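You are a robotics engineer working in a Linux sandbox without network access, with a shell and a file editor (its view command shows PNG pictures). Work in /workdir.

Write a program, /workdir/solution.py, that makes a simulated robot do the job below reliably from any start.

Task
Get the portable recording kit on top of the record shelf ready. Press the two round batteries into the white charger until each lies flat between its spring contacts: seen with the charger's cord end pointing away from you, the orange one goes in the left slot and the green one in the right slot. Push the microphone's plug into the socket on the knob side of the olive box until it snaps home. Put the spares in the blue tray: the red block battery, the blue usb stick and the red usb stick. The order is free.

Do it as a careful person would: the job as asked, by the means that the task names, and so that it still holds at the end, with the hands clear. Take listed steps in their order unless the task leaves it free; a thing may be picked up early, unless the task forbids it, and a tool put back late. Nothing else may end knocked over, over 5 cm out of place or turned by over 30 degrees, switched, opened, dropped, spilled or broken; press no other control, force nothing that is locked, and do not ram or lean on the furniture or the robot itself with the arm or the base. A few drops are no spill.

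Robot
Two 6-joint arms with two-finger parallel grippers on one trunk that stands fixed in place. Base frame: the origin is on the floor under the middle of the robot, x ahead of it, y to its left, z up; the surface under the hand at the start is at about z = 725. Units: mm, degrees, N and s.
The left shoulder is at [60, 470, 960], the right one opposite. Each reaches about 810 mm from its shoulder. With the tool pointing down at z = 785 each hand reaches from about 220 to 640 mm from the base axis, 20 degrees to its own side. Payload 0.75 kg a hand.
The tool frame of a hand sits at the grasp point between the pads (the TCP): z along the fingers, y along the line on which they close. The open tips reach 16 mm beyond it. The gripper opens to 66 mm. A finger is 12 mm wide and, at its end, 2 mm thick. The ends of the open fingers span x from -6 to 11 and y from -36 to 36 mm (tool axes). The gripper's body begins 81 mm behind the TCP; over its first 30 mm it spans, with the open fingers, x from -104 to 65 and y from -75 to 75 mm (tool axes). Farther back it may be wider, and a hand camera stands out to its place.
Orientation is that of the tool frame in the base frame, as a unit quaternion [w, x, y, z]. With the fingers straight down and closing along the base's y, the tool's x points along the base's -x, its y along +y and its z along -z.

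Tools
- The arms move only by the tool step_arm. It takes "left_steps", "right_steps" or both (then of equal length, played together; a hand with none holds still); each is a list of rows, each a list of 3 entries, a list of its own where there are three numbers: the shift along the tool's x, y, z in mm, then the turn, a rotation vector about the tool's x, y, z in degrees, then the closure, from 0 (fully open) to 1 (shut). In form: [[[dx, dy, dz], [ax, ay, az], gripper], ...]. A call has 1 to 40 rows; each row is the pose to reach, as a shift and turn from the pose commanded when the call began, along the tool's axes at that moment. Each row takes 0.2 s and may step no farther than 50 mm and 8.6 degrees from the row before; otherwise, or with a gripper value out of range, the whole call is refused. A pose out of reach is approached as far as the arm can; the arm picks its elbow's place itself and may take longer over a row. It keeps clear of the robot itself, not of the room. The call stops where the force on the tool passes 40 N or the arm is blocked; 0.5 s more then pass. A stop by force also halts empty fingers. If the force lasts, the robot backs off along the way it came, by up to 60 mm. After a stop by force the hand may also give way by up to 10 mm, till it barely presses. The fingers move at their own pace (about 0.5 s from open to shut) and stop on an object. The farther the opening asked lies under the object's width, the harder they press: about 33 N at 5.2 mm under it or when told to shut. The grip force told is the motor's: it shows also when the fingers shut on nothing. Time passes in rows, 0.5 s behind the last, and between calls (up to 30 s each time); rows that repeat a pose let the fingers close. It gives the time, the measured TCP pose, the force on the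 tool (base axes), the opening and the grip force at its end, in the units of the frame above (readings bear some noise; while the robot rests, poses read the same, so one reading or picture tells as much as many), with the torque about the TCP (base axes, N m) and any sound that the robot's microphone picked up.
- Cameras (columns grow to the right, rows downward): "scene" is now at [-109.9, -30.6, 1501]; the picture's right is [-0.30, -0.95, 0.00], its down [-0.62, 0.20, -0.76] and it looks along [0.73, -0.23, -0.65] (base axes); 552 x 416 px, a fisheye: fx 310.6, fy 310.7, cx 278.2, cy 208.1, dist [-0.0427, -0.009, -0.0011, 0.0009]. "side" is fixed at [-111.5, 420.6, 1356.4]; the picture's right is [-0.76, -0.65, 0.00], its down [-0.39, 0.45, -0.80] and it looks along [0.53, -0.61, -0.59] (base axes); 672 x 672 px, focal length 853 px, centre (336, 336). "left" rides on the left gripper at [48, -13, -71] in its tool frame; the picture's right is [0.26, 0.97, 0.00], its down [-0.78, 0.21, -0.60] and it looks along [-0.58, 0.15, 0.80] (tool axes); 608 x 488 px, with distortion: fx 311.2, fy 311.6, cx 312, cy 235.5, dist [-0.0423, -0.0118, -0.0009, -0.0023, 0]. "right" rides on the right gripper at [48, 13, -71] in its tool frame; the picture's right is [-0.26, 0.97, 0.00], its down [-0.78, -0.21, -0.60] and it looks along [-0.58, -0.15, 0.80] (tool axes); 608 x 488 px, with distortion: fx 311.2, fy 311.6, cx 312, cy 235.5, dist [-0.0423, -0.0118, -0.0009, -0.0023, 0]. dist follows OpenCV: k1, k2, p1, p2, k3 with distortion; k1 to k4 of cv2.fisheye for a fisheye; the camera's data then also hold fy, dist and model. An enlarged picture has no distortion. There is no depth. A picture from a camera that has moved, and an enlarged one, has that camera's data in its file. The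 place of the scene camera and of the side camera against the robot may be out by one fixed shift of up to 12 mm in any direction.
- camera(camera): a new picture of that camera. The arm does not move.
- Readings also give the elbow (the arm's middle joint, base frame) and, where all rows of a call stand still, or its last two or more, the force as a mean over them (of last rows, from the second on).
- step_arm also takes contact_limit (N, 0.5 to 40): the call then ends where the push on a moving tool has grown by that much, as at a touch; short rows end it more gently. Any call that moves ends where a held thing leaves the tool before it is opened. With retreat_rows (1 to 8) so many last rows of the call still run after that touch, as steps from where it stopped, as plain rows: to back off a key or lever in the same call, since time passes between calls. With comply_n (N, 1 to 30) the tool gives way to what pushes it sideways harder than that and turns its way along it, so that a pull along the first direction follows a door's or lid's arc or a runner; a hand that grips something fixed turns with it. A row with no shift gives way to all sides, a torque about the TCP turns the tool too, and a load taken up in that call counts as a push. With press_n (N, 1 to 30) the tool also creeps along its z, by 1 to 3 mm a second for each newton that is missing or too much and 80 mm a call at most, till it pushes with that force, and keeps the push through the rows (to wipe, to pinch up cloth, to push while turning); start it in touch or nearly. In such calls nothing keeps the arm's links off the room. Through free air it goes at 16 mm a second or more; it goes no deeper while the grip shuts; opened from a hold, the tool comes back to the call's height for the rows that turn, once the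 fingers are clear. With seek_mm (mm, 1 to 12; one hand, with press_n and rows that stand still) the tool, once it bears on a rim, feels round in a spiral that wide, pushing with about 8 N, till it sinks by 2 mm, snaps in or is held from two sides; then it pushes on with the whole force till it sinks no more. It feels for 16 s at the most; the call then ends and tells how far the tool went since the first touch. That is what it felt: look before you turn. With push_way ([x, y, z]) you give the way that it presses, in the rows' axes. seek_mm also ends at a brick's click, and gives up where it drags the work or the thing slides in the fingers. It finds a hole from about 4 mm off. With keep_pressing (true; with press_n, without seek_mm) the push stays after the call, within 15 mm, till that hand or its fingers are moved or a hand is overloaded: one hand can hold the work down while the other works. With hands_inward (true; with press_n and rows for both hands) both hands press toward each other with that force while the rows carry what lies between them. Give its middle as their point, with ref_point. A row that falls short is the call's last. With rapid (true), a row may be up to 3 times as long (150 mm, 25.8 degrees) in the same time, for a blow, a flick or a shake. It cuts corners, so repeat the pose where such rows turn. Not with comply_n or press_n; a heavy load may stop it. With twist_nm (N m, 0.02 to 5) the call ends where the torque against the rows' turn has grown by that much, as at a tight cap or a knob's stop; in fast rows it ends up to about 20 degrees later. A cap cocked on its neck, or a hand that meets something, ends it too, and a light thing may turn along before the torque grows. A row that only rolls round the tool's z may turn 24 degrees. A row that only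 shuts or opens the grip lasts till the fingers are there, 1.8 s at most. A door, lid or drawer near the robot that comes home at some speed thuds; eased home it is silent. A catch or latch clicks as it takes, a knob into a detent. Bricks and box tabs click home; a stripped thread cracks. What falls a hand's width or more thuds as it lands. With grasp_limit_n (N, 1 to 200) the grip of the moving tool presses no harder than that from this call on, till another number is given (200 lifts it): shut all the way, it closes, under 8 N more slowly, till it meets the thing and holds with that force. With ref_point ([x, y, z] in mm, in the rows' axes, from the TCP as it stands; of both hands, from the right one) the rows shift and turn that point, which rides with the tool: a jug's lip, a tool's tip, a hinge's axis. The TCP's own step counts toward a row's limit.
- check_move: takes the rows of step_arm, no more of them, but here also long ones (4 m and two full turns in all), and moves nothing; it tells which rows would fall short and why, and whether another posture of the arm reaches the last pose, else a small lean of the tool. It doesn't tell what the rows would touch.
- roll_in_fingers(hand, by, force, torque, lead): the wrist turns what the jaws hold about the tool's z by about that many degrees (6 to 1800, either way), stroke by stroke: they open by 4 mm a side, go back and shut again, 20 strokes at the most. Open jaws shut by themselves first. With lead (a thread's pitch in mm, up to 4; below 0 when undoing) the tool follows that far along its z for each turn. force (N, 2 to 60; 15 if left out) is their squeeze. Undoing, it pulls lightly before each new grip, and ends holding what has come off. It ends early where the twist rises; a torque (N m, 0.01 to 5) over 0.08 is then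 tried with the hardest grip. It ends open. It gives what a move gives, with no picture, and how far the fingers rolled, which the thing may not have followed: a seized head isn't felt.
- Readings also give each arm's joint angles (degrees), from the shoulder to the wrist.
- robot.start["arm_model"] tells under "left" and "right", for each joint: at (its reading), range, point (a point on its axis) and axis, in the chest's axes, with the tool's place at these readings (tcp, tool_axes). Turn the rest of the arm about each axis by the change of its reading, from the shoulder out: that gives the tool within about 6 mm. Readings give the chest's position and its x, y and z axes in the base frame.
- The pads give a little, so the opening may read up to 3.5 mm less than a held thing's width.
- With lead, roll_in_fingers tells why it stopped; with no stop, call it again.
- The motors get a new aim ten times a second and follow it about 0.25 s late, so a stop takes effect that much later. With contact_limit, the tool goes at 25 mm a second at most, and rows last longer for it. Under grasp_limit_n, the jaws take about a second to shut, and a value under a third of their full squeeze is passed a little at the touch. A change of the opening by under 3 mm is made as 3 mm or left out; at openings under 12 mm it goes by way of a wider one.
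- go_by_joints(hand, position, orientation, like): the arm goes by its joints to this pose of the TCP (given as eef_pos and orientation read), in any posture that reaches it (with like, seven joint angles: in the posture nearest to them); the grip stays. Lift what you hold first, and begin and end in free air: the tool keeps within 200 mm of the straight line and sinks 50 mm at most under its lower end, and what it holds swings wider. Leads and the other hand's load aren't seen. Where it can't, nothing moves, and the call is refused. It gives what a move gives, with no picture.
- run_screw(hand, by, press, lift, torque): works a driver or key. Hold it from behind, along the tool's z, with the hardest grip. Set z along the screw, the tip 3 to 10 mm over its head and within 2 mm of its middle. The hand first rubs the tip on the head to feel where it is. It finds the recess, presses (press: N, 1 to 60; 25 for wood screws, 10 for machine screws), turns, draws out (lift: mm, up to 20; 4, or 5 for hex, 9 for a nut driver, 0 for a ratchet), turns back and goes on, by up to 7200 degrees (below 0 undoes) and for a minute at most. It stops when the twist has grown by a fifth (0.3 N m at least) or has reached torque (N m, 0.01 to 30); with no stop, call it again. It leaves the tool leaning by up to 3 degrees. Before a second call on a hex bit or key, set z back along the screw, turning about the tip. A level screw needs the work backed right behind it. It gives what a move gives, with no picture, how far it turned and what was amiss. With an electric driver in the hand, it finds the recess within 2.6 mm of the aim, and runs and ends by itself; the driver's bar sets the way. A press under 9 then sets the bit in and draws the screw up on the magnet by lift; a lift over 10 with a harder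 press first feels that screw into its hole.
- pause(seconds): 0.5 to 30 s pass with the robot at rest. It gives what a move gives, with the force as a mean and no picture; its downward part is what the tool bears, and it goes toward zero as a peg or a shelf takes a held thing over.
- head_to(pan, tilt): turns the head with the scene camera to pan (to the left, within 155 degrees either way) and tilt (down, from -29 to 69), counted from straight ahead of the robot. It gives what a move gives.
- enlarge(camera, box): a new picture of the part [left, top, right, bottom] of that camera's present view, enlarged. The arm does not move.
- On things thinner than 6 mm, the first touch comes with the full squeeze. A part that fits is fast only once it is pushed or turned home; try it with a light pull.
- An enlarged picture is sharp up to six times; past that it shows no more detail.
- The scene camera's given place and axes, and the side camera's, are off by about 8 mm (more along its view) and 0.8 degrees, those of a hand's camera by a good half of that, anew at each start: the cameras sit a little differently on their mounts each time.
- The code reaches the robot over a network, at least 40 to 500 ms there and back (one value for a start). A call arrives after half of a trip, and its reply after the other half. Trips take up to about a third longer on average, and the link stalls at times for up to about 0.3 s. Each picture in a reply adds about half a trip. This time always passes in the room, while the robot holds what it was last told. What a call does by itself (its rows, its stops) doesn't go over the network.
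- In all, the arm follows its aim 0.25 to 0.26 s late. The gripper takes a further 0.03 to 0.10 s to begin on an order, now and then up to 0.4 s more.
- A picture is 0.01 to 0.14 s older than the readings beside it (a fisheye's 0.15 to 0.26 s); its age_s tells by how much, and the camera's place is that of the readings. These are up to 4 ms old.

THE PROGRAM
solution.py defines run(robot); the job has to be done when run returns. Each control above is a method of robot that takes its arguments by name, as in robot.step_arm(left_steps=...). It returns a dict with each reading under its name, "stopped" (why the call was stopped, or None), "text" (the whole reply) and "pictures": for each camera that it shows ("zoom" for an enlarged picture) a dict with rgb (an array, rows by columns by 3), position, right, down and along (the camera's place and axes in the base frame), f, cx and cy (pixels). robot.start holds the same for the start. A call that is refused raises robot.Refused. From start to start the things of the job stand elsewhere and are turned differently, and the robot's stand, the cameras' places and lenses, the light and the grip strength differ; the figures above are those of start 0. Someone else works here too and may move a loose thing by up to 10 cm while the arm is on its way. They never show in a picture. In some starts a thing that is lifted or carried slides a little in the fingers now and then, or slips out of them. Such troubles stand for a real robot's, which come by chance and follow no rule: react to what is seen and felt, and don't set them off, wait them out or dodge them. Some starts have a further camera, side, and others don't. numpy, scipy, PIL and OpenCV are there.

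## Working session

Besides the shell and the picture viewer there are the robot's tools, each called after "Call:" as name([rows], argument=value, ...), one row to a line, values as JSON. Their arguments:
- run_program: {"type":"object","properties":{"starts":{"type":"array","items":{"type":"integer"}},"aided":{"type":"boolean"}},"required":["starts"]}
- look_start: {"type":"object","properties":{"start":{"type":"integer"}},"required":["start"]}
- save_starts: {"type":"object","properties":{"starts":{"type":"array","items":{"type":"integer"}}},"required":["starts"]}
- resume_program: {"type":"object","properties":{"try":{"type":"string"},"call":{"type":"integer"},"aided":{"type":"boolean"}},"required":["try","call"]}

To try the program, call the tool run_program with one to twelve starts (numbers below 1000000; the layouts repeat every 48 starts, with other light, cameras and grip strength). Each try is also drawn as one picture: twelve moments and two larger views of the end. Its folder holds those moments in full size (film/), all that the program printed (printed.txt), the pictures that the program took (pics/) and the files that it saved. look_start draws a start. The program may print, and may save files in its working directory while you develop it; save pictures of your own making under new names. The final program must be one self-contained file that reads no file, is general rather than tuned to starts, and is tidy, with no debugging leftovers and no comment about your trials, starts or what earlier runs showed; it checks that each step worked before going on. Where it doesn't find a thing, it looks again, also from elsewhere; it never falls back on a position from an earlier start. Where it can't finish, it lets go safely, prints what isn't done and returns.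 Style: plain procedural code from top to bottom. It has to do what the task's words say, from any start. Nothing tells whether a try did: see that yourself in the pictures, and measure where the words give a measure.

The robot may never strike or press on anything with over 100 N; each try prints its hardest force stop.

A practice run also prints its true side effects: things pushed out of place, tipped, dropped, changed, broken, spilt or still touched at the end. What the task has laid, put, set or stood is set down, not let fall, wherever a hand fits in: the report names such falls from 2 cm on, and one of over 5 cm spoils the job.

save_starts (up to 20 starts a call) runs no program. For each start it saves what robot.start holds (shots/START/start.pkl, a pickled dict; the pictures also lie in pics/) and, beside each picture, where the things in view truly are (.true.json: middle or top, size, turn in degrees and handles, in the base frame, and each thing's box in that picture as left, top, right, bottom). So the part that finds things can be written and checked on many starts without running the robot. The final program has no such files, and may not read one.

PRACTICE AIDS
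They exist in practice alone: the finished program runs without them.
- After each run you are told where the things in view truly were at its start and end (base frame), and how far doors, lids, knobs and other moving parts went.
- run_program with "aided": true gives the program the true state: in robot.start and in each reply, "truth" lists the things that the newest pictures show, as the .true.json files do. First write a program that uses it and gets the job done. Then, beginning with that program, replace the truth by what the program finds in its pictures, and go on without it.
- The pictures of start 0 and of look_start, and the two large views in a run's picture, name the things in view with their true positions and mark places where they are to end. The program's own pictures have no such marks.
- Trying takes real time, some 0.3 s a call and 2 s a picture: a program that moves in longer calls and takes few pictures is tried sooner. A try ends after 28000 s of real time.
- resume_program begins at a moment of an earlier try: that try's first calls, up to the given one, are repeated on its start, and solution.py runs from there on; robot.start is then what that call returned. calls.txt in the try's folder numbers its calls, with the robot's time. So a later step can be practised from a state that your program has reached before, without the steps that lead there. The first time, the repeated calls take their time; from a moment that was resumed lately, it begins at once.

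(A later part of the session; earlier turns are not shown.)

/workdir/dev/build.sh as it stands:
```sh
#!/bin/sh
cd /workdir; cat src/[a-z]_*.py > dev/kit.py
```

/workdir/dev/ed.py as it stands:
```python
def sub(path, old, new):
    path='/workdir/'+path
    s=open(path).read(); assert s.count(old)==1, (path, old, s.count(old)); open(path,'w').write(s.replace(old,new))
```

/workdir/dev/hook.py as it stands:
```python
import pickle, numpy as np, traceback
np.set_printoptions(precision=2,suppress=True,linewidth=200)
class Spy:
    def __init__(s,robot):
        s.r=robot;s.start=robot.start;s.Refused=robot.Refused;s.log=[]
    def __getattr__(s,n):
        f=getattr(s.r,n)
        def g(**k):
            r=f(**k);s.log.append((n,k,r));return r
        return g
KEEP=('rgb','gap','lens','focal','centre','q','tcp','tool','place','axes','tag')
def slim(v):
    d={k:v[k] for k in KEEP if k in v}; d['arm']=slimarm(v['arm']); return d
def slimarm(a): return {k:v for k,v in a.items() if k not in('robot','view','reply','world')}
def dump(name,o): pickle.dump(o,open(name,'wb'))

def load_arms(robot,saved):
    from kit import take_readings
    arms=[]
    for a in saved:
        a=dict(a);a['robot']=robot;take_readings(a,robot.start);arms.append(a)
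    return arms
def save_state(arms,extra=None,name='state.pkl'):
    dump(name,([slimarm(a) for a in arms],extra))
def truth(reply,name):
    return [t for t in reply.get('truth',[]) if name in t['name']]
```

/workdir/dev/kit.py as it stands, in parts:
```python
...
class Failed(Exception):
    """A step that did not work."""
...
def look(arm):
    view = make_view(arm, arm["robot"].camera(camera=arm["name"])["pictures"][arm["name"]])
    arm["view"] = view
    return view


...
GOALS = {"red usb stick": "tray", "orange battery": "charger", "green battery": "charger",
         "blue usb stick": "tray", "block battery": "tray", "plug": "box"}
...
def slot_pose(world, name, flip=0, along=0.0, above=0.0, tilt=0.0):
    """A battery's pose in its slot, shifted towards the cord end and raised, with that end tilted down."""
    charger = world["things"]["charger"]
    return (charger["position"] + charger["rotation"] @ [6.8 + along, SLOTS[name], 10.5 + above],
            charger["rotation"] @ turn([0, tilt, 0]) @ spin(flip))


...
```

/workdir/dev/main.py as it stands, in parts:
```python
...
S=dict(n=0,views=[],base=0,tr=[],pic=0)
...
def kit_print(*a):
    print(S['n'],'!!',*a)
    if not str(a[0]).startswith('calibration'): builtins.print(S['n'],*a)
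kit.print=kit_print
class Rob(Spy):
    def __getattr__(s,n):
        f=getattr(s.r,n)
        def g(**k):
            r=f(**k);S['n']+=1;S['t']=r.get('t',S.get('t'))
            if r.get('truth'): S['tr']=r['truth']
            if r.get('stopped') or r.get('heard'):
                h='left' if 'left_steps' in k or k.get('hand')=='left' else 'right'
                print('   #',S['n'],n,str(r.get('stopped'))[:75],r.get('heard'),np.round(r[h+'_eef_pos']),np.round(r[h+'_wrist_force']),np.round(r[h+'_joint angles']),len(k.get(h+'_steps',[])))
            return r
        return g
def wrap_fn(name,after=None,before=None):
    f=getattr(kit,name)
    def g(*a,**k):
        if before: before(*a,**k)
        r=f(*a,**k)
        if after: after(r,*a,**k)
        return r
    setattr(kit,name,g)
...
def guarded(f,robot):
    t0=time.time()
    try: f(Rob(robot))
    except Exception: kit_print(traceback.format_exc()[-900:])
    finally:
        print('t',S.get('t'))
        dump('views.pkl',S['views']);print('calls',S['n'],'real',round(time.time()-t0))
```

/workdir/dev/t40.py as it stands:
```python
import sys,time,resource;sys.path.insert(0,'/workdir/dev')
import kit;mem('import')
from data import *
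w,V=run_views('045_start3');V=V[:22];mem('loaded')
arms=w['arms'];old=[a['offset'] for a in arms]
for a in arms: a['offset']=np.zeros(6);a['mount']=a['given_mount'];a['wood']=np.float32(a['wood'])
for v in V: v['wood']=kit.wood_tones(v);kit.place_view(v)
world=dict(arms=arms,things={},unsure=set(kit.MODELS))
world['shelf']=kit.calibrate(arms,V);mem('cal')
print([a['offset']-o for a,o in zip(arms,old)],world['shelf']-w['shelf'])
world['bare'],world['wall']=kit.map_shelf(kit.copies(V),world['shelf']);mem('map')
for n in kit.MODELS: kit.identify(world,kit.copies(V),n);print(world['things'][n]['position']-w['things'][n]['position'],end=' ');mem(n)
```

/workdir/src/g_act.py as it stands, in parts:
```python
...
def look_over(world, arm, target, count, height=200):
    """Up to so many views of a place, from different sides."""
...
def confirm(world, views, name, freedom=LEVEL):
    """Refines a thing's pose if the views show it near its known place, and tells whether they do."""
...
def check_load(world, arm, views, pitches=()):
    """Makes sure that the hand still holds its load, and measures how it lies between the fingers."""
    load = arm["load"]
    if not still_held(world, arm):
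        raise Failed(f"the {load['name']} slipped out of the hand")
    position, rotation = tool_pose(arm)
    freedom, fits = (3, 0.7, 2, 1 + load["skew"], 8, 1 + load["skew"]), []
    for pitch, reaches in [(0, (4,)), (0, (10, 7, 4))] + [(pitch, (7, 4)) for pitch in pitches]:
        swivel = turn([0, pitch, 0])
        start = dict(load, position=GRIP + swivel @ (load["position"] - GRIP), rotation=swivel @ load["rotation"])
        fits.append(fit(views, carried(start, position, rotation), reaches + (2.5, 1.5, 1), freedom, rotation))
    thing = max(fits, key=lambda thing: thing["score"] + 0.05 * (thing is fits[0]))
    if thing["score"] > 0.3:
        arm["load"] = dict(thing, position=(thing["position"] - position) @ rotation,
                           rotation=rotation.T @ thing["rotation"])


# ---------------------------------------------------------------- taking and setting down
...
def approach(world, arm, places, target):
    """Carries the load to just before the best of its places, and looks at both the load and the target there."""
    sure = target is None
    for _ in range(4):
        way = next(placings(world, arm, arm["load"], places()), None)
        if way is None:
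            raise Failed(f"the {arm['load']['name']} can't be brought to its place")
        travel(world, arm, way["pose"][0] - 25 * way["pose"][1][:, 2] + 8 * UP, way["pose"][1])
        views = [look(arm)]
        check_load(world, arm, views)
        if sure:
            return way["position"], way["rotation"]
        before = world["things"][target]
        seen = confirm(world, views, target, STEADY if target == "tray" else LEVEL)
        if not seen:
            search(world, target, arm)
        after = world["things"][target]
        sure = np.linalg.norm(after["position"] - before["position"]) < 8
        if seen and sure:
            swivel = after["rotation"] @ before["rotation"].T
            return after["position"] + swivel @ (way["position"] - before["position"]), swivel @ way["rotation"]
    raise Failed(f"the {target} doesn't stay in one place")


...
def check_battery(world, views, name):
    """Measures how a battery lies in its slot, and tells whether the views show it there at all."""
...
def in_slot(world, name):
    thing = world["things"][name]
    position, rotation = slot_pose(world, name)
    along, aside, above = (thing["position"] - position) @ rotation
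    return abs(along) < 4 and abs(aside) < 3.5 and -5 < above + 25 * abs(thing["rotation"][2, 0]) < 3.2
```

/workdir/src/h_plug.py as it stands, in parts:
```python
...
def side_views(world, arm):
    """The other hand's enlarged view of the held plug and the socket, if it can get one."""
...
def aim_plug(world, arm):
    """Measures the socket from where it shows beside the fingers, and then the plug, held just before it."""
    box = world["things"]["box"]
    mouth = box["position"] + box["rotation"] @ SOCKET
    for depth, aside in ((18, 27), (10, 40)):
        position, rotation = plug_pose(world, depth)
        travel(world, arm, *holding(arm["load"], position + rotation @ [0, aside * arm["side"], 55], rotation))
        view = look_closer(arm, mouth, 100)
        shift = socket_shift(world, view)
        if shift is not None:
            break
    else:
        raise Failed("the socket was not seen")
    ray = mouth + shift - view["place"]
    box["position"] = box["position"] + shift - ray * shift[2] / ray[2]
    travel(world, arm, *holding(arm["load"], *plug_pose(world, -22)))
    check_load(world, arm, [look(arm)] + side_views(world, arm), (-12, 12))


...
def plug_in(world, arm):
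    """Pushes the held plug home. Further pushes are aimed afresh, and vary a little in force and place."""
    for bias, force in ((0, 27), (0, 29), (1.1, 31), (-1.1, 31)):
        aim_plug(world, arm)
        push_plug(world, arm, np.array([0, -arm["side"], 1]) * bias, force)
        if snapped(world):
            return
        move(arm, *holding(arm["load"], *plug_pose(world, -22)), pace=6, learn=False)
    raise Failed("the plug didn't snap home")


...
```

View /workdir/view/black.png

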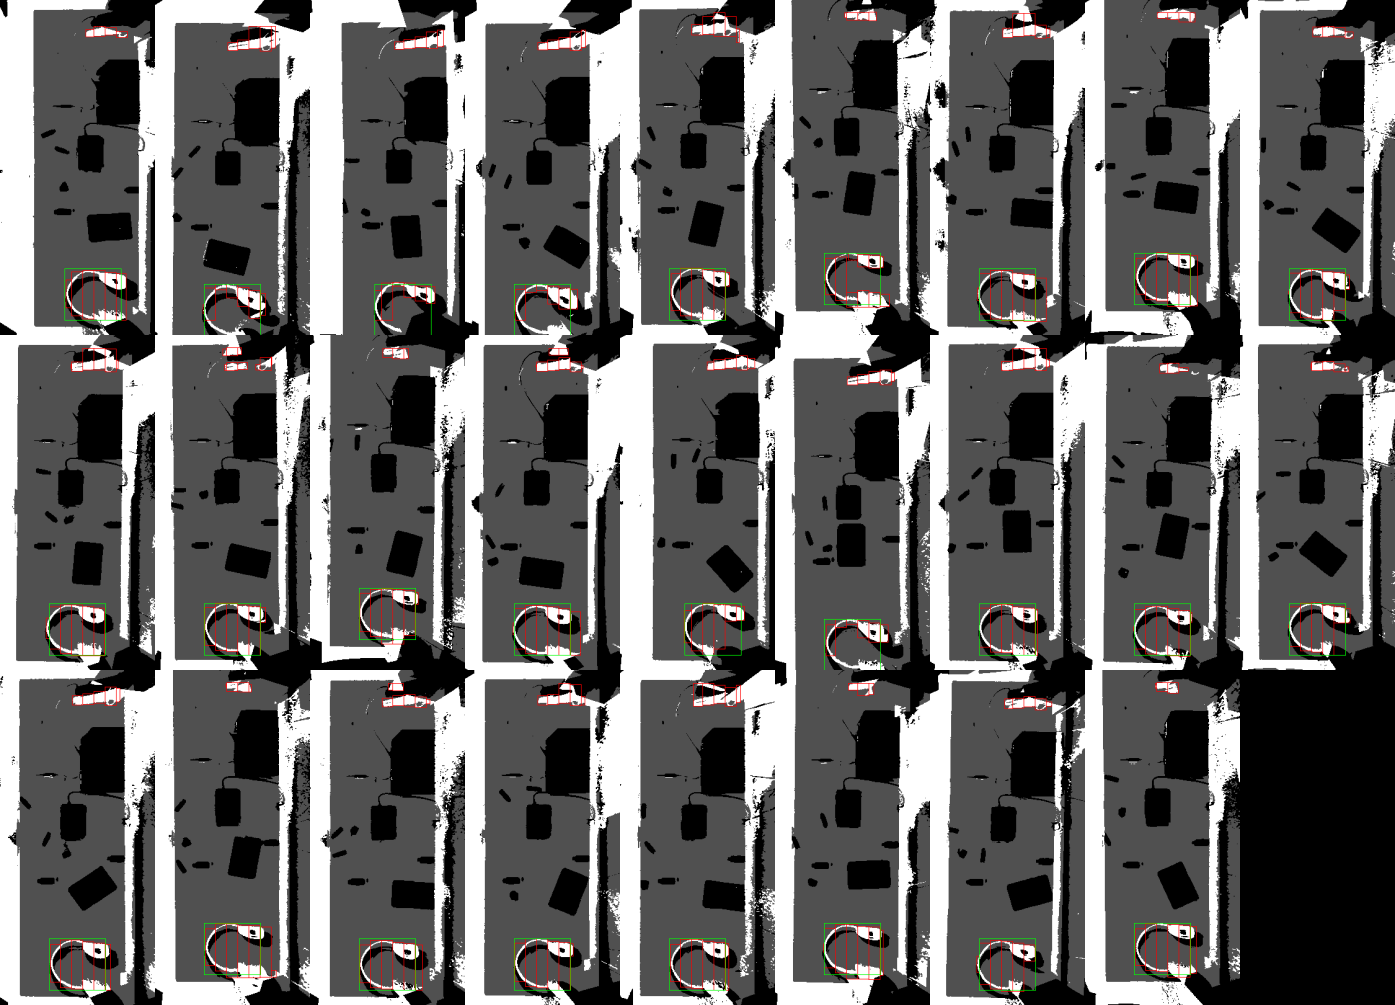

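```bash
cd /workdir/dev && python3 - <<'EOF'
from ed import sub
sub('src/g_act.py','''    """Makes sure that the hand still holds its load, and measures how it lies between the fingers."""''',
'''    """Makes sure that the hand still holds its load. Measures how it lies there, and tells whether that worked."""''')
sub('src/g_act.py','''                           rotation=rotation.T @ thing["rotation"])
''','''                           rotation=rotation.T @ thing["rotation"])
    return thing["score"] > 0.3
''')
sub('src/g_act.py','''    views = [look(arm)]
    views += look_over(world, arm, slot_pose(world, name)[0], 1, 130)
    if not (confirm(world, views, "charger") and check_battery(world, views, name)):
        raise Failed(f"the {name} was not seen on the charger")
''','''    views = [look(arm)]
    for count, height in ((1, 130), (3, 160)):
        views += look_over(world, arm, slot_pose(world, name)[0], count, height)
        if not (confirm(world, views, "charger") and check_battery(world, views, name)):
            raise Failed(f"the {name} was not seen on the charger")
        if in_slot(world, name):
            break
''')
sub('src/h_plug.py','''    check_load(world, arm, [look(arm)] + side_views(world, arm), (-12, 12))''','''    return check_load(world, arm, [look(arm)] + side_views(world, arm), (-12, 12))''')
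sub('src/h_plug.py','''    for bias, force in ((0, 27), (0, 29), (1.1, 31), (-1.1, 31)):
        aim_plug(world, arm)
''','''    for pushes, (bias, force) in enumerate(((0, 27), (0, 29), (1.1, 31), (-1.1, 31))):
        if not aim_plug(world, arm) and pushes:
            raise Failed("the plug has turned in the fingers")
''')
sub('dev/main.py','''            r=f(**k);S['n']+=1''','''            r=(drop(f,k) if n=='step_arm' and S.get('armed') else None) or f(**k);S['n']+=1''')
sub('dev/main.py','''class Rob(Spy):''','''def drop(f,k):
    """practice only: lets the load go part way through a long move"""
    key=next(iter(k));rows=k[key];arm=S['armed']
    if key!=arm['name']+'_steps' or len(rows)<9 or not arm['load']: return None
    S['armed']=None;cut=int(S['rng'].uniform(.15,1)*(len(rows)-2))+2
    rows=[list(r) for r in rows[:cut]]
    for r in rows[-2:]: r[2]=1-(arm['gap']+9)/66
    r=f(**{key:rows});S['n']+=1
    r=f(**{key:[[[0,0,0],[0,0,0],1]]*3});r['stopped']='let go for practice'
    kit_print('DROP',arm['load']['name'],'row',cut,len(k[key]),np.round(r[arm['name']+'_eef_pos']))
    return r
class Rob(Spy):''')
EOF
cat >> main.py <<'EOF'
def with_drops(share):
    S['rng']=np.random.default_rng(int(os.getcwd().split('start')[-1]))
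    S['todo']={n for n in GOALS if S['rng'].random()<share}
    def arm_it(w,arm,*a):
        if arm['load']['name'] in S['todo']: S['todo'].discard(arm['load']['name']);S['armed']=arm
    wrap_fn('approach',None,arm_it);wrap_fn('plug_in',None,arm_it)
EOF
cat > drops.py <<'EOF'
import sys
sys.path.insert(0,'/workdir/dev')
from main import *
def run(robot):
    with_drops(0.6)
    guarded(kit.run,robot)
EOF
cd /workdir && sh dev/build.sh && cp dev/drops.py solution.py && python3 dev/t40.py 2>&1 | tail -3; sed -i "s/world\['bare'\],world\['wall'\]=kit.map_shelf(kit.copies(V),world\['shelf'\])/kit.map_shelf(world,kit.copies(V))/" dev/t40.py; python3 dev/t40.py | tail -14
```

```text
    wood = cv2.morphologyEx(top_view(views, "bare", world["shelf"]), cv2.MORPH_OPEN, np.ones((5, 5), np.uint8))
                                                    ~~~~~^^^^^^^^^
TypeError: list indices must be integers or slices, not str
calibration: 196 pairs of views agree within 0.25 mm
calibration: 192 pairs of views agree within 0.24 mm
cal 221 peak 238 cpu 18.5
[array([-0.,  0., -0., -0.,  0., -0.]), array([-0.,  0., -0., -0.,  0., -0.])] -0.013998150260931652
map 202 peak 238 cpu 19.3
[ 0.01  0.   -0.01] orange battery 204 peak 238 cpu 19.7
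[ 0.01  0.   -0.01] green battery 204 peak 238 cpu 20.2
[ 0.01  0.01 -0.01] blue usb stick 206 peak 238 cpu 20.9
[ 0.02  0.01 -0.01] red usb stick 207 peak 238 cpu 21.6
[ 0.06  0.07 -0.01] block battery 207 peak 238 cpu 22.8
[ 0.02  0.01 -0.01] tray 207 peak 238 cpu 23.2
[ 0.01  0.   -0.01] charger 207 peak 238 cpu 23.7
[ 0.02  0.   -0.01] box 207 peak 238 cpu 24.1
[ 0.02 -0.   -0.01] plug 207 peak 238 cpu 24.9
```

```bash
cd /workdir && ls && cat solution.py && cat dev/main.py && cat dev/full.py && cat dev/build.sh
```

```text
__pycache__
dev
devlib.py
pics
runs
shots
solution.py
src
src_bak_1010
src_bak_1240
start0
view
import sys
sys.path.insert(0,'/workdir/dev')
from main import *
def run(robot):
    with_drops(0.6)
    guarded(kit.run,robot)
import sys,time,traceback,os
sys.path.insert(0,'/workdir/dev')
import kit
from show import *
from hook import Spy,slim,slimarm,dump
S=dict(n=0,views=[],base=0,tr=[],pic=0)
import builtins
def print(*a,**k):
    with open('log.txt','a') as f: builtins.print(*a,**k,file=f)
def kit_print(*a):
    print(S['n'],'!!',*a)
    if not str(a[0]).startswith('calibration'): builtins.print(S['n'],*a)
kit.print=kit_print
def drop(f,k):
    """practice only: lets the load go part way through a long move"""
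    key=next(iter(k));rows=k[key];arm=S['armed']
    if key!=arm['name']+'_steps' or len(rows)<9 or not arm['load']: return None
    S['armed']=None;cut=int(S['rng'].uniform(.15,1)*(len(rows)-2))+2
    rows=[list(r) for r in rows[:cut]]
    for r in rows[-2:]: r[2]=1-(arm['gap']+9)/66
    r=f(**{key:rows});S['n']+=1
    r=f(**{key:[[[0,0,0],[0,0,0],1]]*3});r['stopped']='let go for practice'
    kit_print('DROP',arm['load']['name'],'row',cut,len(k[key]),np.round(r[arm['name']+'_eef_pos']))
    return r
class Rob(Spy):
    def __getattr__(s,n):
        f=getattr(s.r,n)
        def g(**k):
            r=(drop(f,k) if n=='step_arm' and S.get('armed') else None) or f(**k);S['n']+=1;S['t']=r.get('t',S.get('t'))
            if r.get('truth'): S['tr']=r['truth']
            if r.get('stopped') or r.get('heard'):
                h='left' if 'left_steps' in k or k.get('hand')=='left' else 'right'
                print('   #',S['n'],n,str(r.get('stopped'))[:75],r.get('heard'),np.round(r[h+'_eef_pos']),np.round(r[h+'_wrist_force']),np.round(r[h+'_joint angles']),len(k.get(h+'_steps',[])))
            return r
        return g
def wrap_fn(name,after=None,before=None):
    f=getattr(kit,name)
    def g(*a,**k):
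        if before: before(*a,**k)
        r=f(*a,**k)
        if after: after(r,*a,**k)
        return r
    setattr(kit,name,g)
def e(t):
    try: return err(t,S['tr'])
    except Exception: return None
def show(views,things,tag):
    for v in views[:3]:
        im=draw(v,things);cv2.putText(im,'%d %s'%(S['n'],tag),(8,24),0,.8,(0,255,255),2);cv2.imwrite('v%03d.jpg'%S['pic'],im);S['pic']+=1
def on_view(v,*a):
    d=slim(v);d['wood']=v.get('wood');d['n']=S['n'];d['truth']=S['tr'];d['load']=v['arm']['load'];S['views'].append(d)
wrap_fn('look',on_view);wrap_fn('look_closer',on_view)
def on_confirm(r,w,views,name,*a,**k):
    t=w['things'].get(name)
    print('  ',S['n'],'see',name,r,'%.2f %.2f'%(t.get('score',0),t.get('doubt',0)) if t else '',t['position'] if t else '',e(t) if t else '')
    if len(views)<22: show(views,[t] if t else [],name+' '+str(r))
wrap_fn('confirm',on_confirm);wrap_fn('identify',on_confirm)
def pre_load(w,arm,views,*a): S['old']=arm['load']
def on_load(r,w,arm,views,*a):
    l=arm['load'];t=carried(l,*tool_pose(arm))
    print('  ',S['n'],'load %.2f'%l['score'],l['position'],'moved',l['position']-S['old']['position'],turn_of(l['rotation']@S['old']['rotation'].T),'err',e(t),'gap',arm['gap'],'tilt %.1f'%(90+np.degrees(np.arcsin(t['rotation'][2,0]))),[x[2] for x in tru('microphone plug')] if t['name']=='plug' else '');show(views[-2:],[t],'load')
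wrap_fn('check_load',on_load,pre_load)
def on_batt(r,w,views,name):
    if not r: return
    t=w['things'][name];p,R=slot_pose(w,name);print('  ',S['n'],'slot %.2f'%t['score'],(t['position']-p)@R,round(t['rotation'][2,0],3),kit.in_slot(w,name),[(a['centre'],a['tilt']) for a in true_of(S['tr'],name)]);show(views,[t],'slot')
wrap_fn('check_battery',on_batt)
def describe(p):
    R=p['rotation'];return '%s c%.0f y%.0f l%.0f g%.0f %s'%(p['arm']['name'][0],p['cost'],heading(np.cross(R[:,1],UP)),-np.degrees(np.arcsin(R[2,0])),p['gap'],'' if p['relay'] is None else 'RELAY '+str(p['relay'][1][:2].round()))
def snap(w):
    d=dict(w);d.pop('robot',0);d['arms']=[slimarm(a) for a in w['arms']];dump('snap%d.pkl'%S['n'],d)
def pre_bring(w,name,way): print(S['n'],'t',S.get('t'),'BRING',name,describe(way))
wrap_fn('bring',None,pre_bring)
wrap_fn('next_move',None,lambda w,n:snap(w))
for f in('plug_in','seat_battery'): wrap_fn(f,None,lambda w,arm,f=f:(snap(w),print('  ',S['n'],f)))
def tru(*keys): return [(x['centre'],x['yaw'],x['tilt']) for k in keys for x in S['tr'] if k in x['name'] and 'centre' in x]
def on_aim(r,w,arm):
    b=w['things']['box'];p,R=plug_pose(w,0);t=dict(SOCKET_MODEL,position=b['position']+b['rotation']@SOCKET,rotation=R)
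    print('  ',S['n'],'socket',t['position'],tru('input socket'))
wrap_fn('aim_plug',on_aim)
def on_shift(r,w,v):
    b=w['things']['box'];p,R=plug_pose(w,0);t=dict(SOCKET_MODEL,position=b['position']+b['rotation']@SOCKET+(0 if r is None else r),rotation=R)
    print('  ',S['n'],'shift',v['arm']['name'],r);show([dict(v)],[t],'socket')
wrap_fn('socket_shift',on_shift)
def pre_bear(arm,point,force):
    if abs(force[2])<5: print('  ',S['n'],'push',at(arm,point),tru('microphone plug','input socket'))
def on_bear(r,arm,point,force):
    if abs(force[2])<5: print('  ',S['n'],'pushed',at(arm,point),tru('microphone plug','input socket'))
wrap_fn('bear',on_bear,pre_bear)
def on_plug(r,w,views):
    t=w['things']['plug'];print('  ',S['n'],'plug sits %.2f'%t['score'],e(t),kit.plugged(w));show(views,[t],'plug')
wrap_fn('check_plug',on_plug)
def load_world(robot,path):
    w=pickle.load(open(path,'rb'));S['n']=int(path.split('snap')[-1][:-4])
    w['robot']=robot;w.setdefault('unsure',set())
    for a in w['arms']: a['robot']=robot;a.setdefault('sounds','');take_readings(a,robot.start)
    for t in list(w['things'].values())+[a['load'] for a in w['arms'] if a['load']]:
        m=[k for k in MODELS[t['name']] if np.allclose(k['size'],t['size'])];t['parts']=m[0]['parts'];t['seed']=m[0]['seed']
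    return w
def guarded(f,robot):
    t0=time.time()
    try: f(Rob(robot))
    except Exception: kit_print(traceback.format_exc()[-900:])
    finally:
        print('t',S.get('t'))
        dump('views.pkl',S['views']);print('calls',S['n'],'real',round(time.time()-t0))
def with_drops(share):
    S['rng']=np.random.default_rng(int(os.getcwd().split('start')[-1]))
    S['todo']={n for n in GOALS if S['rng'].random()<share}
    def arm_it(w,arm,*a):
        if arm['load']['name'] in S['todo']: S['todo'].discard(arm['load']['name']);S['armed']=arm
    wrap_fn('approach',None,arm_it);wrap_fn('plug_in',None,arm_it)
import sys
sys.path.insert(0,'/workdir/dev')
from main import *
import builtins,io
def run(robot):
    guarded(kit.run,robot)
#!/bin/sh
cd /workdir; cat src/[a-z]_*.py > dev/kit.py
```

```bash
cd /workdir && cat src/a_head.py src/b_arm.py src/c_cam.py src/d_cal.py
```

```text
"""Gets the recording kit ready: batteries into the charger, plug into the socket, spares into the tray.

The arms' readings are some degrees off, so the program first calibrates each arm and its camera on the
wood grain of the shelf. Things are then found by colour and fitted with their shapes, and every grasp,
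placement and push is aimed from a close look and checked afterwards. Units: mm, degrees, N.
"""
from itertools import islice, product

import cv2
import numpy as np
from scipy.spatial.transform import Rotation

UP = np.array([0.0, 0.0, 1.0])
JOINTS = [0, 1, 3, 4, 5, 6]                    # the readings' third joint is a dummy


class Failed(Exception):
    """A step that did not work."""


# ---------------------------------------------------------------- geometry

def turn(vector):
    """Rotation matrix of a rotation vector in degrees."""
    return cv2.Rodrigues(np.radians(np.asarray(vector, float)))[0]


def turn_of(matrix):
    return Rotation.from_matrix(matrix).as_rotvec(degrees=True)


def spin(yaw):
    return turn([0, 0, yaw])


def heading(vector):
    return np.degrees(np.arctan2(vector[1], vector[0]))


def wrap(angle, period=360):
    return (angle + period / 2) % period - period / 2


def unit(vector):
    return vector / np.linalg.norm(vector, axis=-1, keepdims=True)


def orthonormal(matrix):
    u, _, v = np.linalg.svd(matrix)
    return u @ v


def fingers_down(yaw, lean=0.0, roll=0.0):
    """Tool orientation whose camera looks towards `yaw`; `lean` swings the fingertips that way."""
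    return spin(yaw) @ turn([roll, 0, 0]) @ turn([0, -lean, 0]) @ np.diag([-1.0, 1.0, -1.0])


# ---------------------------------------------------------------- arms

# Friction holds a joint still while its command stays within a band: the band's usual middle and its width.
BAND_MIDDLE = np.array([0.0, -1.3, -0.45, 0.0, 0.05, 0.0])
BAND_WIDTH = np.array([0.28, 2.0, 0.9, 0.4, 0.4, 0.4])
GIVE = np.array([0.45, 0.38, 0.3, 0.38, 0.38, 0.38])         # degrees by which a joint gives under one N m
JOINT_LIMITS = np.array([[-150, -60, 28, -110, 14, -166], [150, 69, 160, 110, 120, 166]])


def make_arm(robot, name):
    """The state of one arm. Its joint vectors are kept as read; adding `offset` gives the true ones."""
    start = robot.start
    model = start["arm_model"][name]
    chest, origin = np.array(start["chest axes"]).T, np.array(start["chest position"])
    arm = dict(robot=robot, name=name, side=1 if name == "left" else -1, grip=0.0, band=BAND_MIDDLE.copy(),
               rest=np.array(model["at"])[JOINTS], offset=np.zeros(6), load=None, parked=False, sounds="",
               points=np.array(model["point"])[JOINTS] @ chest.T + origin,
               axes=unit(np.array(model["axis"])[JOINTS] @ chest.T),
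               tcp=chest @ model["tcp"] + origin, tool=orthonormal(chest @ np.array(model["tool_axes"]).T))
    place, axes = given_pose(start["pictures"][name])
    arm["given_mount"] = arm["mount"] = (arm["tool"].T @ (place - arm["tcp"]), arm["tool"].T @ axes)
    arm["command"], arm["adrift"] = arm["rest"].copy(), True
    take_readings(arm, start)
    return arm


def forward(arm, q):
    """TCP position, tool orientation and their Jacobian (per degree) at joint angles q."""
    rotation, shift, axes, points = np.eye(3), np.zeros(3), [], []
    for axis, point, angle in zip(arm["axes"], arm["points"], q - arm["rest"]):
        axes.append(rotation @ axis)
        points.append(rotation @ point + shift)
        step = turn(axis * angle)
        shift = shift + rotation @ (point - step @ point)
        rotation = rotation @ step
    position = rotation @ arm["tcp"] + shift
    axes = np.array(axes)
    return position, rotation @ arm["tool"], np.r_[np.radians(np.cross(axes, position - points).T), axes.T]


def inverse(arm, position, rotation, q):
    """Joint angles near q that give the pose, or None."""
    weight = np.array([1, 1, 1, 3, 3, 3])
    for _ in range(30):
        now, facing, jacobian = forward(arm, q)
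        error = np.r_[position - now, turn_of(rotation @ facing.T)] * weight
        if np.abs(error).max() < 0.01:
            return q
        jacobian = jacobian * weight[:, None]
        step = np.linalg.solve(jacobian.T @ jacobian + 0.002 * np.eye(6), jacobian.T @ error)
        q = q + step * min(1.0, 20 / np.abs(step).max())
    return None


def to_wrist(arm, position, rotation):
    """The line from the shoulder to the wrist of a tool pose."""
    return position - rotation[:, 2] * np.linalg.norm(arm["tcp"] - arm["points"][4]) - arm["points"][1]


def posture(arm, position, rotation, margin=0.0):
    """Joint angles, as read, that truly bring the tool to a pose with the elbow up; None if out of reach."""
    wrist = to_wrist(arm, position, rotation)
    if np.linalg.norm(wrist) > 602:
        return None
    bearing = -arm["side"] * heading(wrist)
    roll = wrap(-arm["side"] * (heading(wrist) - heading(np.cross(rotation[:, 1], UP))))
    q = inverse(arm, position, rotation, np.array([bearing, 35, 70, 0, 70, roll]))
    if q is None:
        return None
    q = q - arm["offset"]
    q[5] = wrap(q[5])
    return q if np.all(q > JOINT_LIMITS[0] + margin) and np.all(q < JOINT_LIMITS[1] - margin) else None


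def tool_pose(arm, q=None):
    """Where the tool truly is."""
    return forward(arm, (arm["q"] if q is None else q) + arm["offset"])[:2]


def take_readings(arm, reply):
    name = arm["name"]
    q = np.array(reply[name + "_joint angles"])[JOINTS]
    position, _, jacobian = forward(arm, q)
    # The position is read more finely than the joints are.
    fine = jacobian[:3].T @ np.linalg.solve(jacobian[:3] @ jacobian[:3].T + 10 * np.eye(3),
                                            reply[name + "_eef_pos"] - position)
    arm.update(q=q + fine, gap=reply[name + "_finger_gap"], sounds=arm["sounds"] + str(reply.get("heard") or ""))


def send(arm, commands):
    """Runs the arm through commanded joint vectors; a step too long for one row is split."""
    origin, frame, _ = forward(arm, arm["command"])
    rows, last = [], arm["command"]
    for command in commands:
        (p0, r0, _), (p1, r1, _) = forward(arm, last), forward(arm, command)
        parts = int(max(np.linalg.norm(p1 - p0) / 46, np.linalg.norm(turn_of(r0.T @ r1)) / 8)) + 1
        rows += [last + (command - last) * part / parts for part in range(1, parts + 1)]
        last = command
    for first in range(0, len(rows), 40):
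        steps = []
        for command in rows[first:first + 40]:
            position, rotation, _ = forward(arm, command)
            steps.append([(frame.T @ (position - origin)).tolist(), turn_of(frame.T @ rotation).tolist(), arm["grip"]])
        reply = arm["robot"].step_arm(**{arm["name"] + "_steps": steps})
        take_readings(arm, reply)
        arm["command"], origin, frame = command, position, rotation
        if reply["stopped"]:
            arm["command"], arm["band"], arm["adrift"] = arm["q"].copy(), BAND_MIDDLE.copy(), True
            break
    return reply


def learn_bands(arm, way):
    """A joint that has just moved sits at the edge of its friction band; any other one lies within it."""
    lead = arm["command"] - arm["q"]
    band = np.where(way != 0, lead - way * BAND_WIDTH / 2,
                    np.clip(arm["band"], lead - BAND_WIDTH / 2, lead + BAND_WIDTH / 2))
    arm["band"] = np.clip(band, BAND_MIDDLE - 1.2, BAND_MIDDLE + 1.2)


def follow(arm, path, learn=True):
    """Takes the joints along a path, commanding each ahead by what its friction holds back."""
    command, reached, way, commands = arm["command"].copy(), arm["q"].copy(), np.zeros(6), []
    for q in path:
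        moves = np.abs(q - reached) > 0.05
        way[moves] = np.sign(q - reached)[moves]
        reached[moves] = q[moves]
        command = np.where(moves, q + arm["band"] + way * BAND_WIDTH / 2, command)
        commands.append(command)
    reply = send(arm, commands + commands[-1:] * 2)
    if reply["stopped"]:
        raise Failed("the arm was stopped: " + str(reply["stopped"]))
    if learn:
        learn_bands(arm, way)


def point_jacobian(arm, point):
    """How a point of the tool frame moves with each joint, in mm per degree."""
    _, rotation, jacobian = forward(arm, arm["q"] + arm["offset"])
    return jacobian[:3] + np.radians(np.cross(jacobian[3:].T, rotation @ point).T)


def nudge(arm, shift, point, learn=True):
    """Shifts a point of the tool by a few millimetres. The command doesn't turn: small turns come in jerks."""
    at_point = point_jacobian(arm, point)
    origin, frame, jacobian = forward(arm, arm["command"])
    per_mm = np.linalg.inv(jacobian)[:, :3]
    slack = np.clip(arm["command"] - arm["q"] - arm["band"], -BAND_WIDTH / 2, BAND_WIDTH / 2)
    step, before = np.zeros(3), arm["q"].copy()
    for _ in range(150):
        pull = slack + per_mm @ step
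        miss = shift - at_point @ (pull - np.clip(pull, -BAND_WIDTH / 2, BAND_WIDTH / 2))
        if np.linalg.norm(miss) < 0.1:
            break
        step = step + 0.4 * miss
    command = inverse(arm, origin + step, frame, arm["command"])
    if command is None:
        raise Failed("a small move is out of reach")
    reply = send(arm, [command] * 3)
    if reply["stopped"]:
        raise Failed("the arm was stopped: " + str(reply["stopped"]))
    if learn:
        moved = arm["q"] - before
        learn_bands(arm, np.sign(moved) * (np.abs(moved) > 0.15))


def relax(arm):
    """Takes the push off whatever the hand touches."""
    arm["band"] = BAND_MIDDLE.copy()
    send(arm, [arm["q"] + BAND_MIDDLE] * 3)


def bear(arm, point, force):
    """Pushes for a moment with a point of the tool. Each joint takes its share, so that the push goes straight."""
    lead = GIVE * np.degrees(point_jacobian(arm, point).T @ force) / 1000
    send(arm, [arm["command"] + lead * share for share in (0.35, 0.7, 1, 1, 1)])
    relax(arm)


def gentle(count):
    """Shares of a way, from 0 to 1 in so many steps, that start and end gently."""
    shares = np.linspace(0, 1, count + 1)
    return shares - 0.3 * np.sin(2 * np.pi * shares) / (2 * np.pi)


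def straight_path(arm, q, position, rotation, pace):
    """Joint path of a straight move that starts and ends gently; None if it leaves the arm's reach."""
    start, facing = tool_pose(arm, q)
    twist = turn_of(rotation @ facing.T)
    count = int(max(np.linalg.norm(position - start) / pace, np.linalg.norm(twist) / 6) * 1.3) + 1
    path = []
    for s in gentle(count)[1:]:
        q = inverse(arm, start + (position - start) * s, turn(twist * s) @ facing, q + arm["offset"])
        if q is None or q[2] < 19:
            return None
        q = q - arm["offset"]
        path.append(q)
    return path


def move(arm, position, rotation, pace, learn=True):
    path = straight_path(arm, arm["q"], position, rotation, pace)
    if path is None:
        raise Failed("a straight move is out of reach")
    follow(arm, path, learn)


def anchor(arm):
    """Gives the arm an absolute command, so that the relative ones start from a known pose. In free air only."""
    command = arm["q"] + BAND_MIDDLE
    position, rotation, _ = forward(arm, command)
    x, y, z, w = Rotation.from_matrix(rotation).as_quat()
    take_readings(arm, arm["robot"].go_by_joints(hand=arm["name"], position=position.tolist(),
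                                                 orientation=[w, x, y, z], like=np.insert(command, 2, 0).tolist()))
    arm["command"], arm["band"], arm["adrift"] = command, BAND_MIDDLE.copy(), False


def swing(arm, goal, floor):
    """Goes by the joints to a posture; on the way the TCP is kept above the height `floor`."""
    if goal is None:
        raise Failed("a pose is out of reach")
    if arm["adrift"]:
        anchor(arm)
    start = arm["q"]
    (p0, _), (p1, _) = tool_pose(arm), tool_pose(arm, goal)
    count = int(max(np.linalg.norm(p1 - p0) / 24, np.abs(goal - start).max() / 5.5)) + 2
    path = []
    for share in gentle(count)[1:]:
        q = start + (goal - start) * share
        position, _, jacobian = forward(arm, q + arm["offset"])
        lift = max(0.0, min(floor, p0[2], p1[2]) - position[2]) / jacobian[2, 1]
        path.append(q + lift * np.array([0, 1, 0, 0, -1, 0]))
    follow(arm, path)


def set_gap(arm, gap):
    """Opens or shuts the fingers to a gap, with the arm at rest."""
    grip = float(np.clip(1 - gap / 66, 0, 1))
    if grip != arm["grip"]:
        arm["grip"] = grip
        send(arm, [arm["command"]] * 2)


# ---------------------------------------------------------------- cameras

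def given_pose(picture):
    return np.array(picture["position"], float), orthonormal(np.c_[picture["right"], picture["down"], picture["along"]])


def to_pixels(view, points):
    """Pixels (column, row) at which a view shows points of the base frame."""
    local = (points - view["place"]) @ view["axes"]
    depth = np.maximum(local[..., 2], 1e-3)
    x, y = local[..., 0] / depth, local[..., 1] / depth
    k1, k2, p1, p2, k3 = view["lens"]
    r2 = np.minimum(x * x + y * y, 2.2)
    k = 1 + r2 * (k1 + r2 * (k2 + r2 * k3))
    x, y = x * k + 2 * p1 * x * y + p2 * (r2 + 2 * x * x), y * k + p1 * (r2 + 2 * y * y) + 2 * p2 * x * y
    return np.stack([x, y], -1) * view["focal"] + view["centre"]


def sample(image, pixels):
    pixels = np.clip(pixels, -5, 5000).astype(np.float32)
    return cv2.remap(image, pixels[..., 0], pixels[..., 1], cv2.INTER_LINEAR)


def place_view(view):
    """Sets a view's true camera pose from its joint angles and its arm's calibration."""
    arm = view["arm"]
    view["tcp"], view["tool"] = tool_pose(arm, view["q"])
    view["place"], view["axes"] = view["tcp"] + view["tool"] @ arm["mount"][0], view["tool"] @ arm["mount"][1]


def make_view(arm, picture):
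    view = dict(arm=arm, rgb=picture["rgb"], gap=arm["gap"], lens=picture.get("dist", np.zeros(5)),
                focal=np.array([picture["f"], picture.get("fy", picture["f"])]),
                centre=np.array([picture["cx"], picture["cy"]]) - 0.5, wood=arm.get("wood"))
    place, axes = given_pose(picture)
    tool = axes @ arm["given_mount"][1].T
    q = inverse(arm, place - tool @ arm["given_mount"][0], tool, arm["q"])
    view["q"] = arm["q"] if q is None else q
    place_view(view)
    return view


def look(arm):
    view = make_view(arm, arm["robot"].camera(camera=arm["name"])["pictures"][arm["name"]])
    arm["view"] = view
    return view


def look_closer(arm, point, span):
    """An enlarged view round a point, `span` pixels of the plain picture wide."""
    plain = dict(arm["view"], q=arm["q"])
    place_view(plain)
    half = np.array([span / 2, span * 0.4])
    middle = np.clip(to_pixels(plain, point), half, plain["rgb"].shape[1::-1] - half)
    box = [int(value) for value in np.r_[middle - half, middle + half]]
    return make_view(arm, arm["robot"].enlarge(camera=arm["name"], box=box)["pictures"]["zoom"])


# ---------------------------------------------------------------- calibration on the wood grain

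MAP_CORNER = np.array([200.0, -540.0])         # the grain is compared on a 1 mm grid that starts here
MAP_SIZE = (500, 1080)
SHELF = 725.0                                  # rough height of the shelf; the calibration refines it
WOOD = (0.28, 0.48, 160.0)                     # rough tones of its wood
# Survey poses of the left arm, mirrored for the right one: x, y, z, yaw, lean, roll.
SURVEY = [(300, 130, 1000, 0, -22, 0), (340, 200, 880, 45, -15, -10), (390, 120, 850, 85, 0, 12),
          (360, 80, 900, 30, -22, 12), (370, 150, 840, -10, 8, -14), (380, 130, 960, -45, -20, 0),
          (390, 190, 840, -90, -15, 12), (430, 130, 860, -135, 5, -10), (440, 150, 900, -175, -10, 10),
          (400, 200, 900, -100, 15, -8), (360, 230, 960, -20, -25, 0)]


def tones(view):
    """Log colour ratios (red to green, green to blue) and brightness of a view."""
    red, green, blue = cv2.split(cv2.GaussianBlur(view["rgb"].astype(np.float32), (0, 0), 0.8) + 6)
    return np.log(red / green), np.log(green / blue), np.maximum(np.maximum(red, green), blue)


def wood_tones(view):
    """The usual tones of the wood in a view."""
    warm, yellow, light = tones(view)
    wood = (np.abs(warm - 0.33) < 0.22) & (np.abs(yellow - 0.58) < 0.32) & (light > 70)
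    return np.float32([np.median(tone[wood]) for tone in (warm, yellow, light)] if wood.sum() > 2000 else WOOD)


def chroma(view):
    """A view's tones, measured against those of the wood."""
    (warm, yellow, light), wood = tones(view), view["wood"]
    return warm - wood[0], yellow - wood[1], light / wood[2]


def bare_wood(view):
    """Mask of the pixels that show nothing but the shelf."""
    warm, yellow, light = chroma(view)
    level = cv2.GaussianBlur(np.log(light), (0, 0), 0.7)
    edge = np.hypot(cv2.Sobel(level, cv2.CV_32F, 1, 0), cv2.Sobel(level, cv2.CV_32F, 0, 1)) / 8
    mask = (np.abs(warm) < 0.12) & (np.abs(yellow) < 0.25) & (light > 0.4) & (edge < 0.035)
    mask = cv2.morphologyEx(mask.astype(np.uint8), cv2.MORPH_OPEN, np.ones((9, 9), np.uint8))
    return cv2.erode(mask, np.ones((5, 5), np.uint8), borderType=cv2.BORDER_CONSTANT, borderValue=0)


def grain_map(view, height):
    """The grain that a view shows, laid on the map's grid and evened in contrast, and where it is valid."""
    grid = np.stack(np.broadcast_arrays(MAP_CORNER[0] + np.arange(MAP_SIZE[0])[None, :],
                                        MAP_CORNER[1] + np.arange(MAP_SIZE[1])[:, None], height), -1)
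    pixels = to_pixels(view, grid)
    distance, above = np.linalg.norm(grid - view["place"], axis=-1), view["place"][2] - height
    valid = ((sample(bare_wood(view).astype(np.float32), pixels) > 0.99) & (distance ** 2 / above < 650)
             & ((grid - view["place"]) @ view["axes"][:, 2] > 0.55 * distance)).astype(np.float32)
    level = np.log(view["rgb"][..., :2].sum(-1, dtype=np.float32) + 5)
    level = sample(cv2.GaussianBlur(level, (0, 0), float(np.clip(130 / above, 0.3, 2))), pixels)

    def blur(image, across, along):
        return (cv2.GaussianBlur(image * valid, (0, 0), across, sigmaY=along)
                / (cv2.GaussianBlur(valid, (0, 0), across, sigmaY=along) + 1e-6))

    grain = blur(level, 1.2, 1.2) - blur(level, 4, 4)
    grain = grain - 0.6 * blur(grain, 0.3, 8)          # long streaks say little about a shift along them
    return (grain / np.sqrt(blur(grain * grain, 5, 5) + 1e-6) * valid).astype(np.float16), valid > 0


def match_grain(first, second, reach):
    """Pairs of map points (x, y, x, y) at which two grain maps show the same patch."""
    half, pairs = 16, []
    first, second = np.float32(first), np.float32(second)
    cover = cv2.blur(first[1], (2 * half + 1,) * 2) * cv2.dilate(cv2.blur(second[1], (2 * half + 1,) * 2),
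                                                                 np.ones((reach, reach), np.uint8))
    rim = half + reach
    for row, column in np.argwhere(cover[rim:-rim:20, rim:-rim:20] > 0.6) * 20 + rim:
        patch = first[0][row - half:row + half + 1, column - half:column + half + 1]
        field = second[0][row - rim:row + rim + 1, column - rim:column + rim + 1]
        score = cv2.matchTemplate(field, patch, cv2.TM_CCORR) / (patch * patch).sum()
        j, i = np.unravel_index(score.argmax(), score.shape)
        if 0 < i < 2 * reach and 0 < j < 2 * reach and score[j, i] > 0.3:
            shift = [i - reach + peak_offset(*score[j, i - 1:i + 2]), j - reach + peak_offset(*score[j - 1:j + 2, i])]
            pairs.append([column, row, column + shift[0], row + shift[1]])
    if len(pairs) >= 10:
        pairs = np.array(pairs) + np.tile(MAP_CORNER, 2)
        _, agree = cv2.findHomography(pairs[:, :2], pairs[:, 2:], cv2.RANSAC, 1.2)
        if agree is not None and agree.sum() >= max(10, 0.25 * len(pairs)):
            return pairs[agree.ravel() > 0]
    return np.zeros((0, 4))


def peak_offset(before, top, after):
    return 0.5 * (before - after) / np.minimum(before - 2 * top + after, -1e-9)


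def ground_points(place, axes, rays, height):
    """Where rays of a camera meet the shelf, and the derivatives by its shift, its turn and the height."""
    rays = rays @ axes.T
    reach = rays * ((height - place[2]) / rays[:, 2])[:, None]
    slope = rays[:, :2, None] / rays[:, 2, None, None]
    by_shift = np.eye(3)[None, :2] - slope * UP
    by_turn = np.radians(np.cross(reach[:, None, :], by_shift))
    return (place + reach)[:, :2], np.concatenate([by_shift, by_turn], 2), slope


def adjust(arms, views, links, height):
    """Fits the joint offsets, the camera mounts and the shelf's height to the matched grain.

    Unknowns: 12 for each arm, the height, and a small error of its own for each view.
    """
    spread = np.r_[np.tile([0.8, 0.6, 0.6, 2.5, 2.5, 2.5, 5, 5, 5, 0.4, 0.4, 0.4], 2), 10,
                   np.tile([0.3, 0.3, 0.3, 0.05, 0.05, 0.05], len(views))]
    x = np.zeros(len(spread))
    for k, arm in enumerate(arms):
        x[12 * k:12 * k + 12] = np.r_[arm["offset"], arm["mount"][0] - arm["given_mount"][0],
                                      turn_of(arm["mount"][1] @ arm["given_mount"][1].T)]
    x[24] = height - SHELF
    for tolerance in (20, 8, 3, 1, 0.6, 0.6, 0.6):
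        height, cameras = SHELF + x[24], []
        for n, view in enumerate(views):
            first, own = 12 * (view["arm"] is arms[1]), slice(25 + 6 * n, 31 + 6 * n)
            jacobian = forward(view["arm"], view["q"] + view["arm"]["offset"])[2]
            chain = np.zeros((6, len(x)))
            chain[:, first:first + 6] = jacobian
            chain[:3, first:first + 6] += np.radians(np.cross(jacobian[3:].T, view["place"] - view["tcp"]).T)
            chain[:3, first + 6:first + 9] = chain[3:, first + 9:first + 12] = view["tool"]
            chain[:, own] = np.eye(6)
            cameras.append((view["place"] + x[own][:3], turn(x[own][3:]) @ view["axes"], chain))
        normal, gradient, misses = np.diag(spread ** -2.0), x / spread ** 2, []
        for i, j, rays_i, rays_j in links:
            a, by_a, slope_a = ground_points(*cameras[i][:2], rays_i, height)
            b, by_b, slope_b = ground_points(*cameras[j][:2], rays_j, height)
            miss = a - b
            local = np.concatenate([by_a, -by_b, slope_a - slope_b], 2)
            # Misses count as angles; else they would shrink with the cameras' height.
            above = cameras[i][0][2] + cameras[j][0][2] - 2 * height
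            local[:, :, [2, 8, 12]] -= miss[:, :, None] / above * [1, 1, -2]
            weight = 4 / (1 + (miss * miss).sum(1) / tolerance ** 2)
            chain = np.r_[cameras[i][2], cameras[j][2], np.eye(len(x))[24:25]]
            normal += chain.T @ np.einsum("n,nki,nkj->ij", weight, local, local) @ chain
            gradient += chain.T @ np.einsum("n,nki,nk->i", weight, local, miss)
            misses.append(np.linalg.norm(miss, axis=1))
        x -= np.linalg.solve(normal, gradient)
        for arm, part in zip(arms, x[:24].reshape(2, 12)):
            arm["offset"] = part[:6].copy()
            arm["mount"] = (arm["given_mount"][0] + part[6:9], turn(part[9:]) @ arm["given_mount"][1])
        for view in views:
            place_view(view)
    return SHELF + x[24], np.median(np.concatenate(misses))


def link_views(views, height, reach):
    """For pairs of views: their numbers, and the rays along which each sees the same patches of grain."""
    maps, links = [grain_map(view, height) for view in views], []
    for j, second in enumerate(views):
        for i, first in enumerate(views[:j]):
            if (reach > 20 and j - i > 3) or (maps[i][1] & maps[j][1]).sum() < 5000:
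                continue
            pairs = match_grain(maps[i], maps[j], reach)
            if len(pairs):
                points = np.insert(pairs, [2, 4], height, axis=1)
                links.append((i, j, (points[:, :3] - first["place"]) @ first["axes"],
                              (points[:, 3:] - second["place"]) @ second["axes"]))
    return links


def calibrate(arms, views):
    """Calibrates both arms from their views of the shelf and returns the shelf's height."""
    height = SHELF
    for reach in (36, 12, 4):
        links = link_views(views, height, reach)
        if len(links) < len(views) / 2:
            raise Failed("too little of the shelf's grain was matched to calibrate the arms")
        height, miss = adjust(arms, views, links, height)
        print(f"calibration: {len(links)} pairs of views agree within {miss:.2f} mm")
    return height


def park(arm):
    swing(arm, posture(arm, np.array([300.0, 380 * arm["side"], 980]), fingers_down(-20 * arm["side"], -10)), 900)
    arm["parked"] = True


def survey(arms, shift):
    """Both arms look the shelf over from many sides."""
    views = []
    park(arms[1])
    for arm in arms:
        side = arm["side"]
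        for x, y, z, yaw, lean, roll in SURVEY:
            position = (np.array([x, y, z]) + shift) * [1, side, 1]
            swing(arm, posture(arm, position, fingers_down(yaw * side, lean, roll * side)), 900)
            view = look(arm)
            views.append(dict(view, wood=wood_tones(view)))
        arm["wood"] = np.median([view["wood"] for view in views if view["arm"] is arm], axis=0)
        park(arm)
    return views
```

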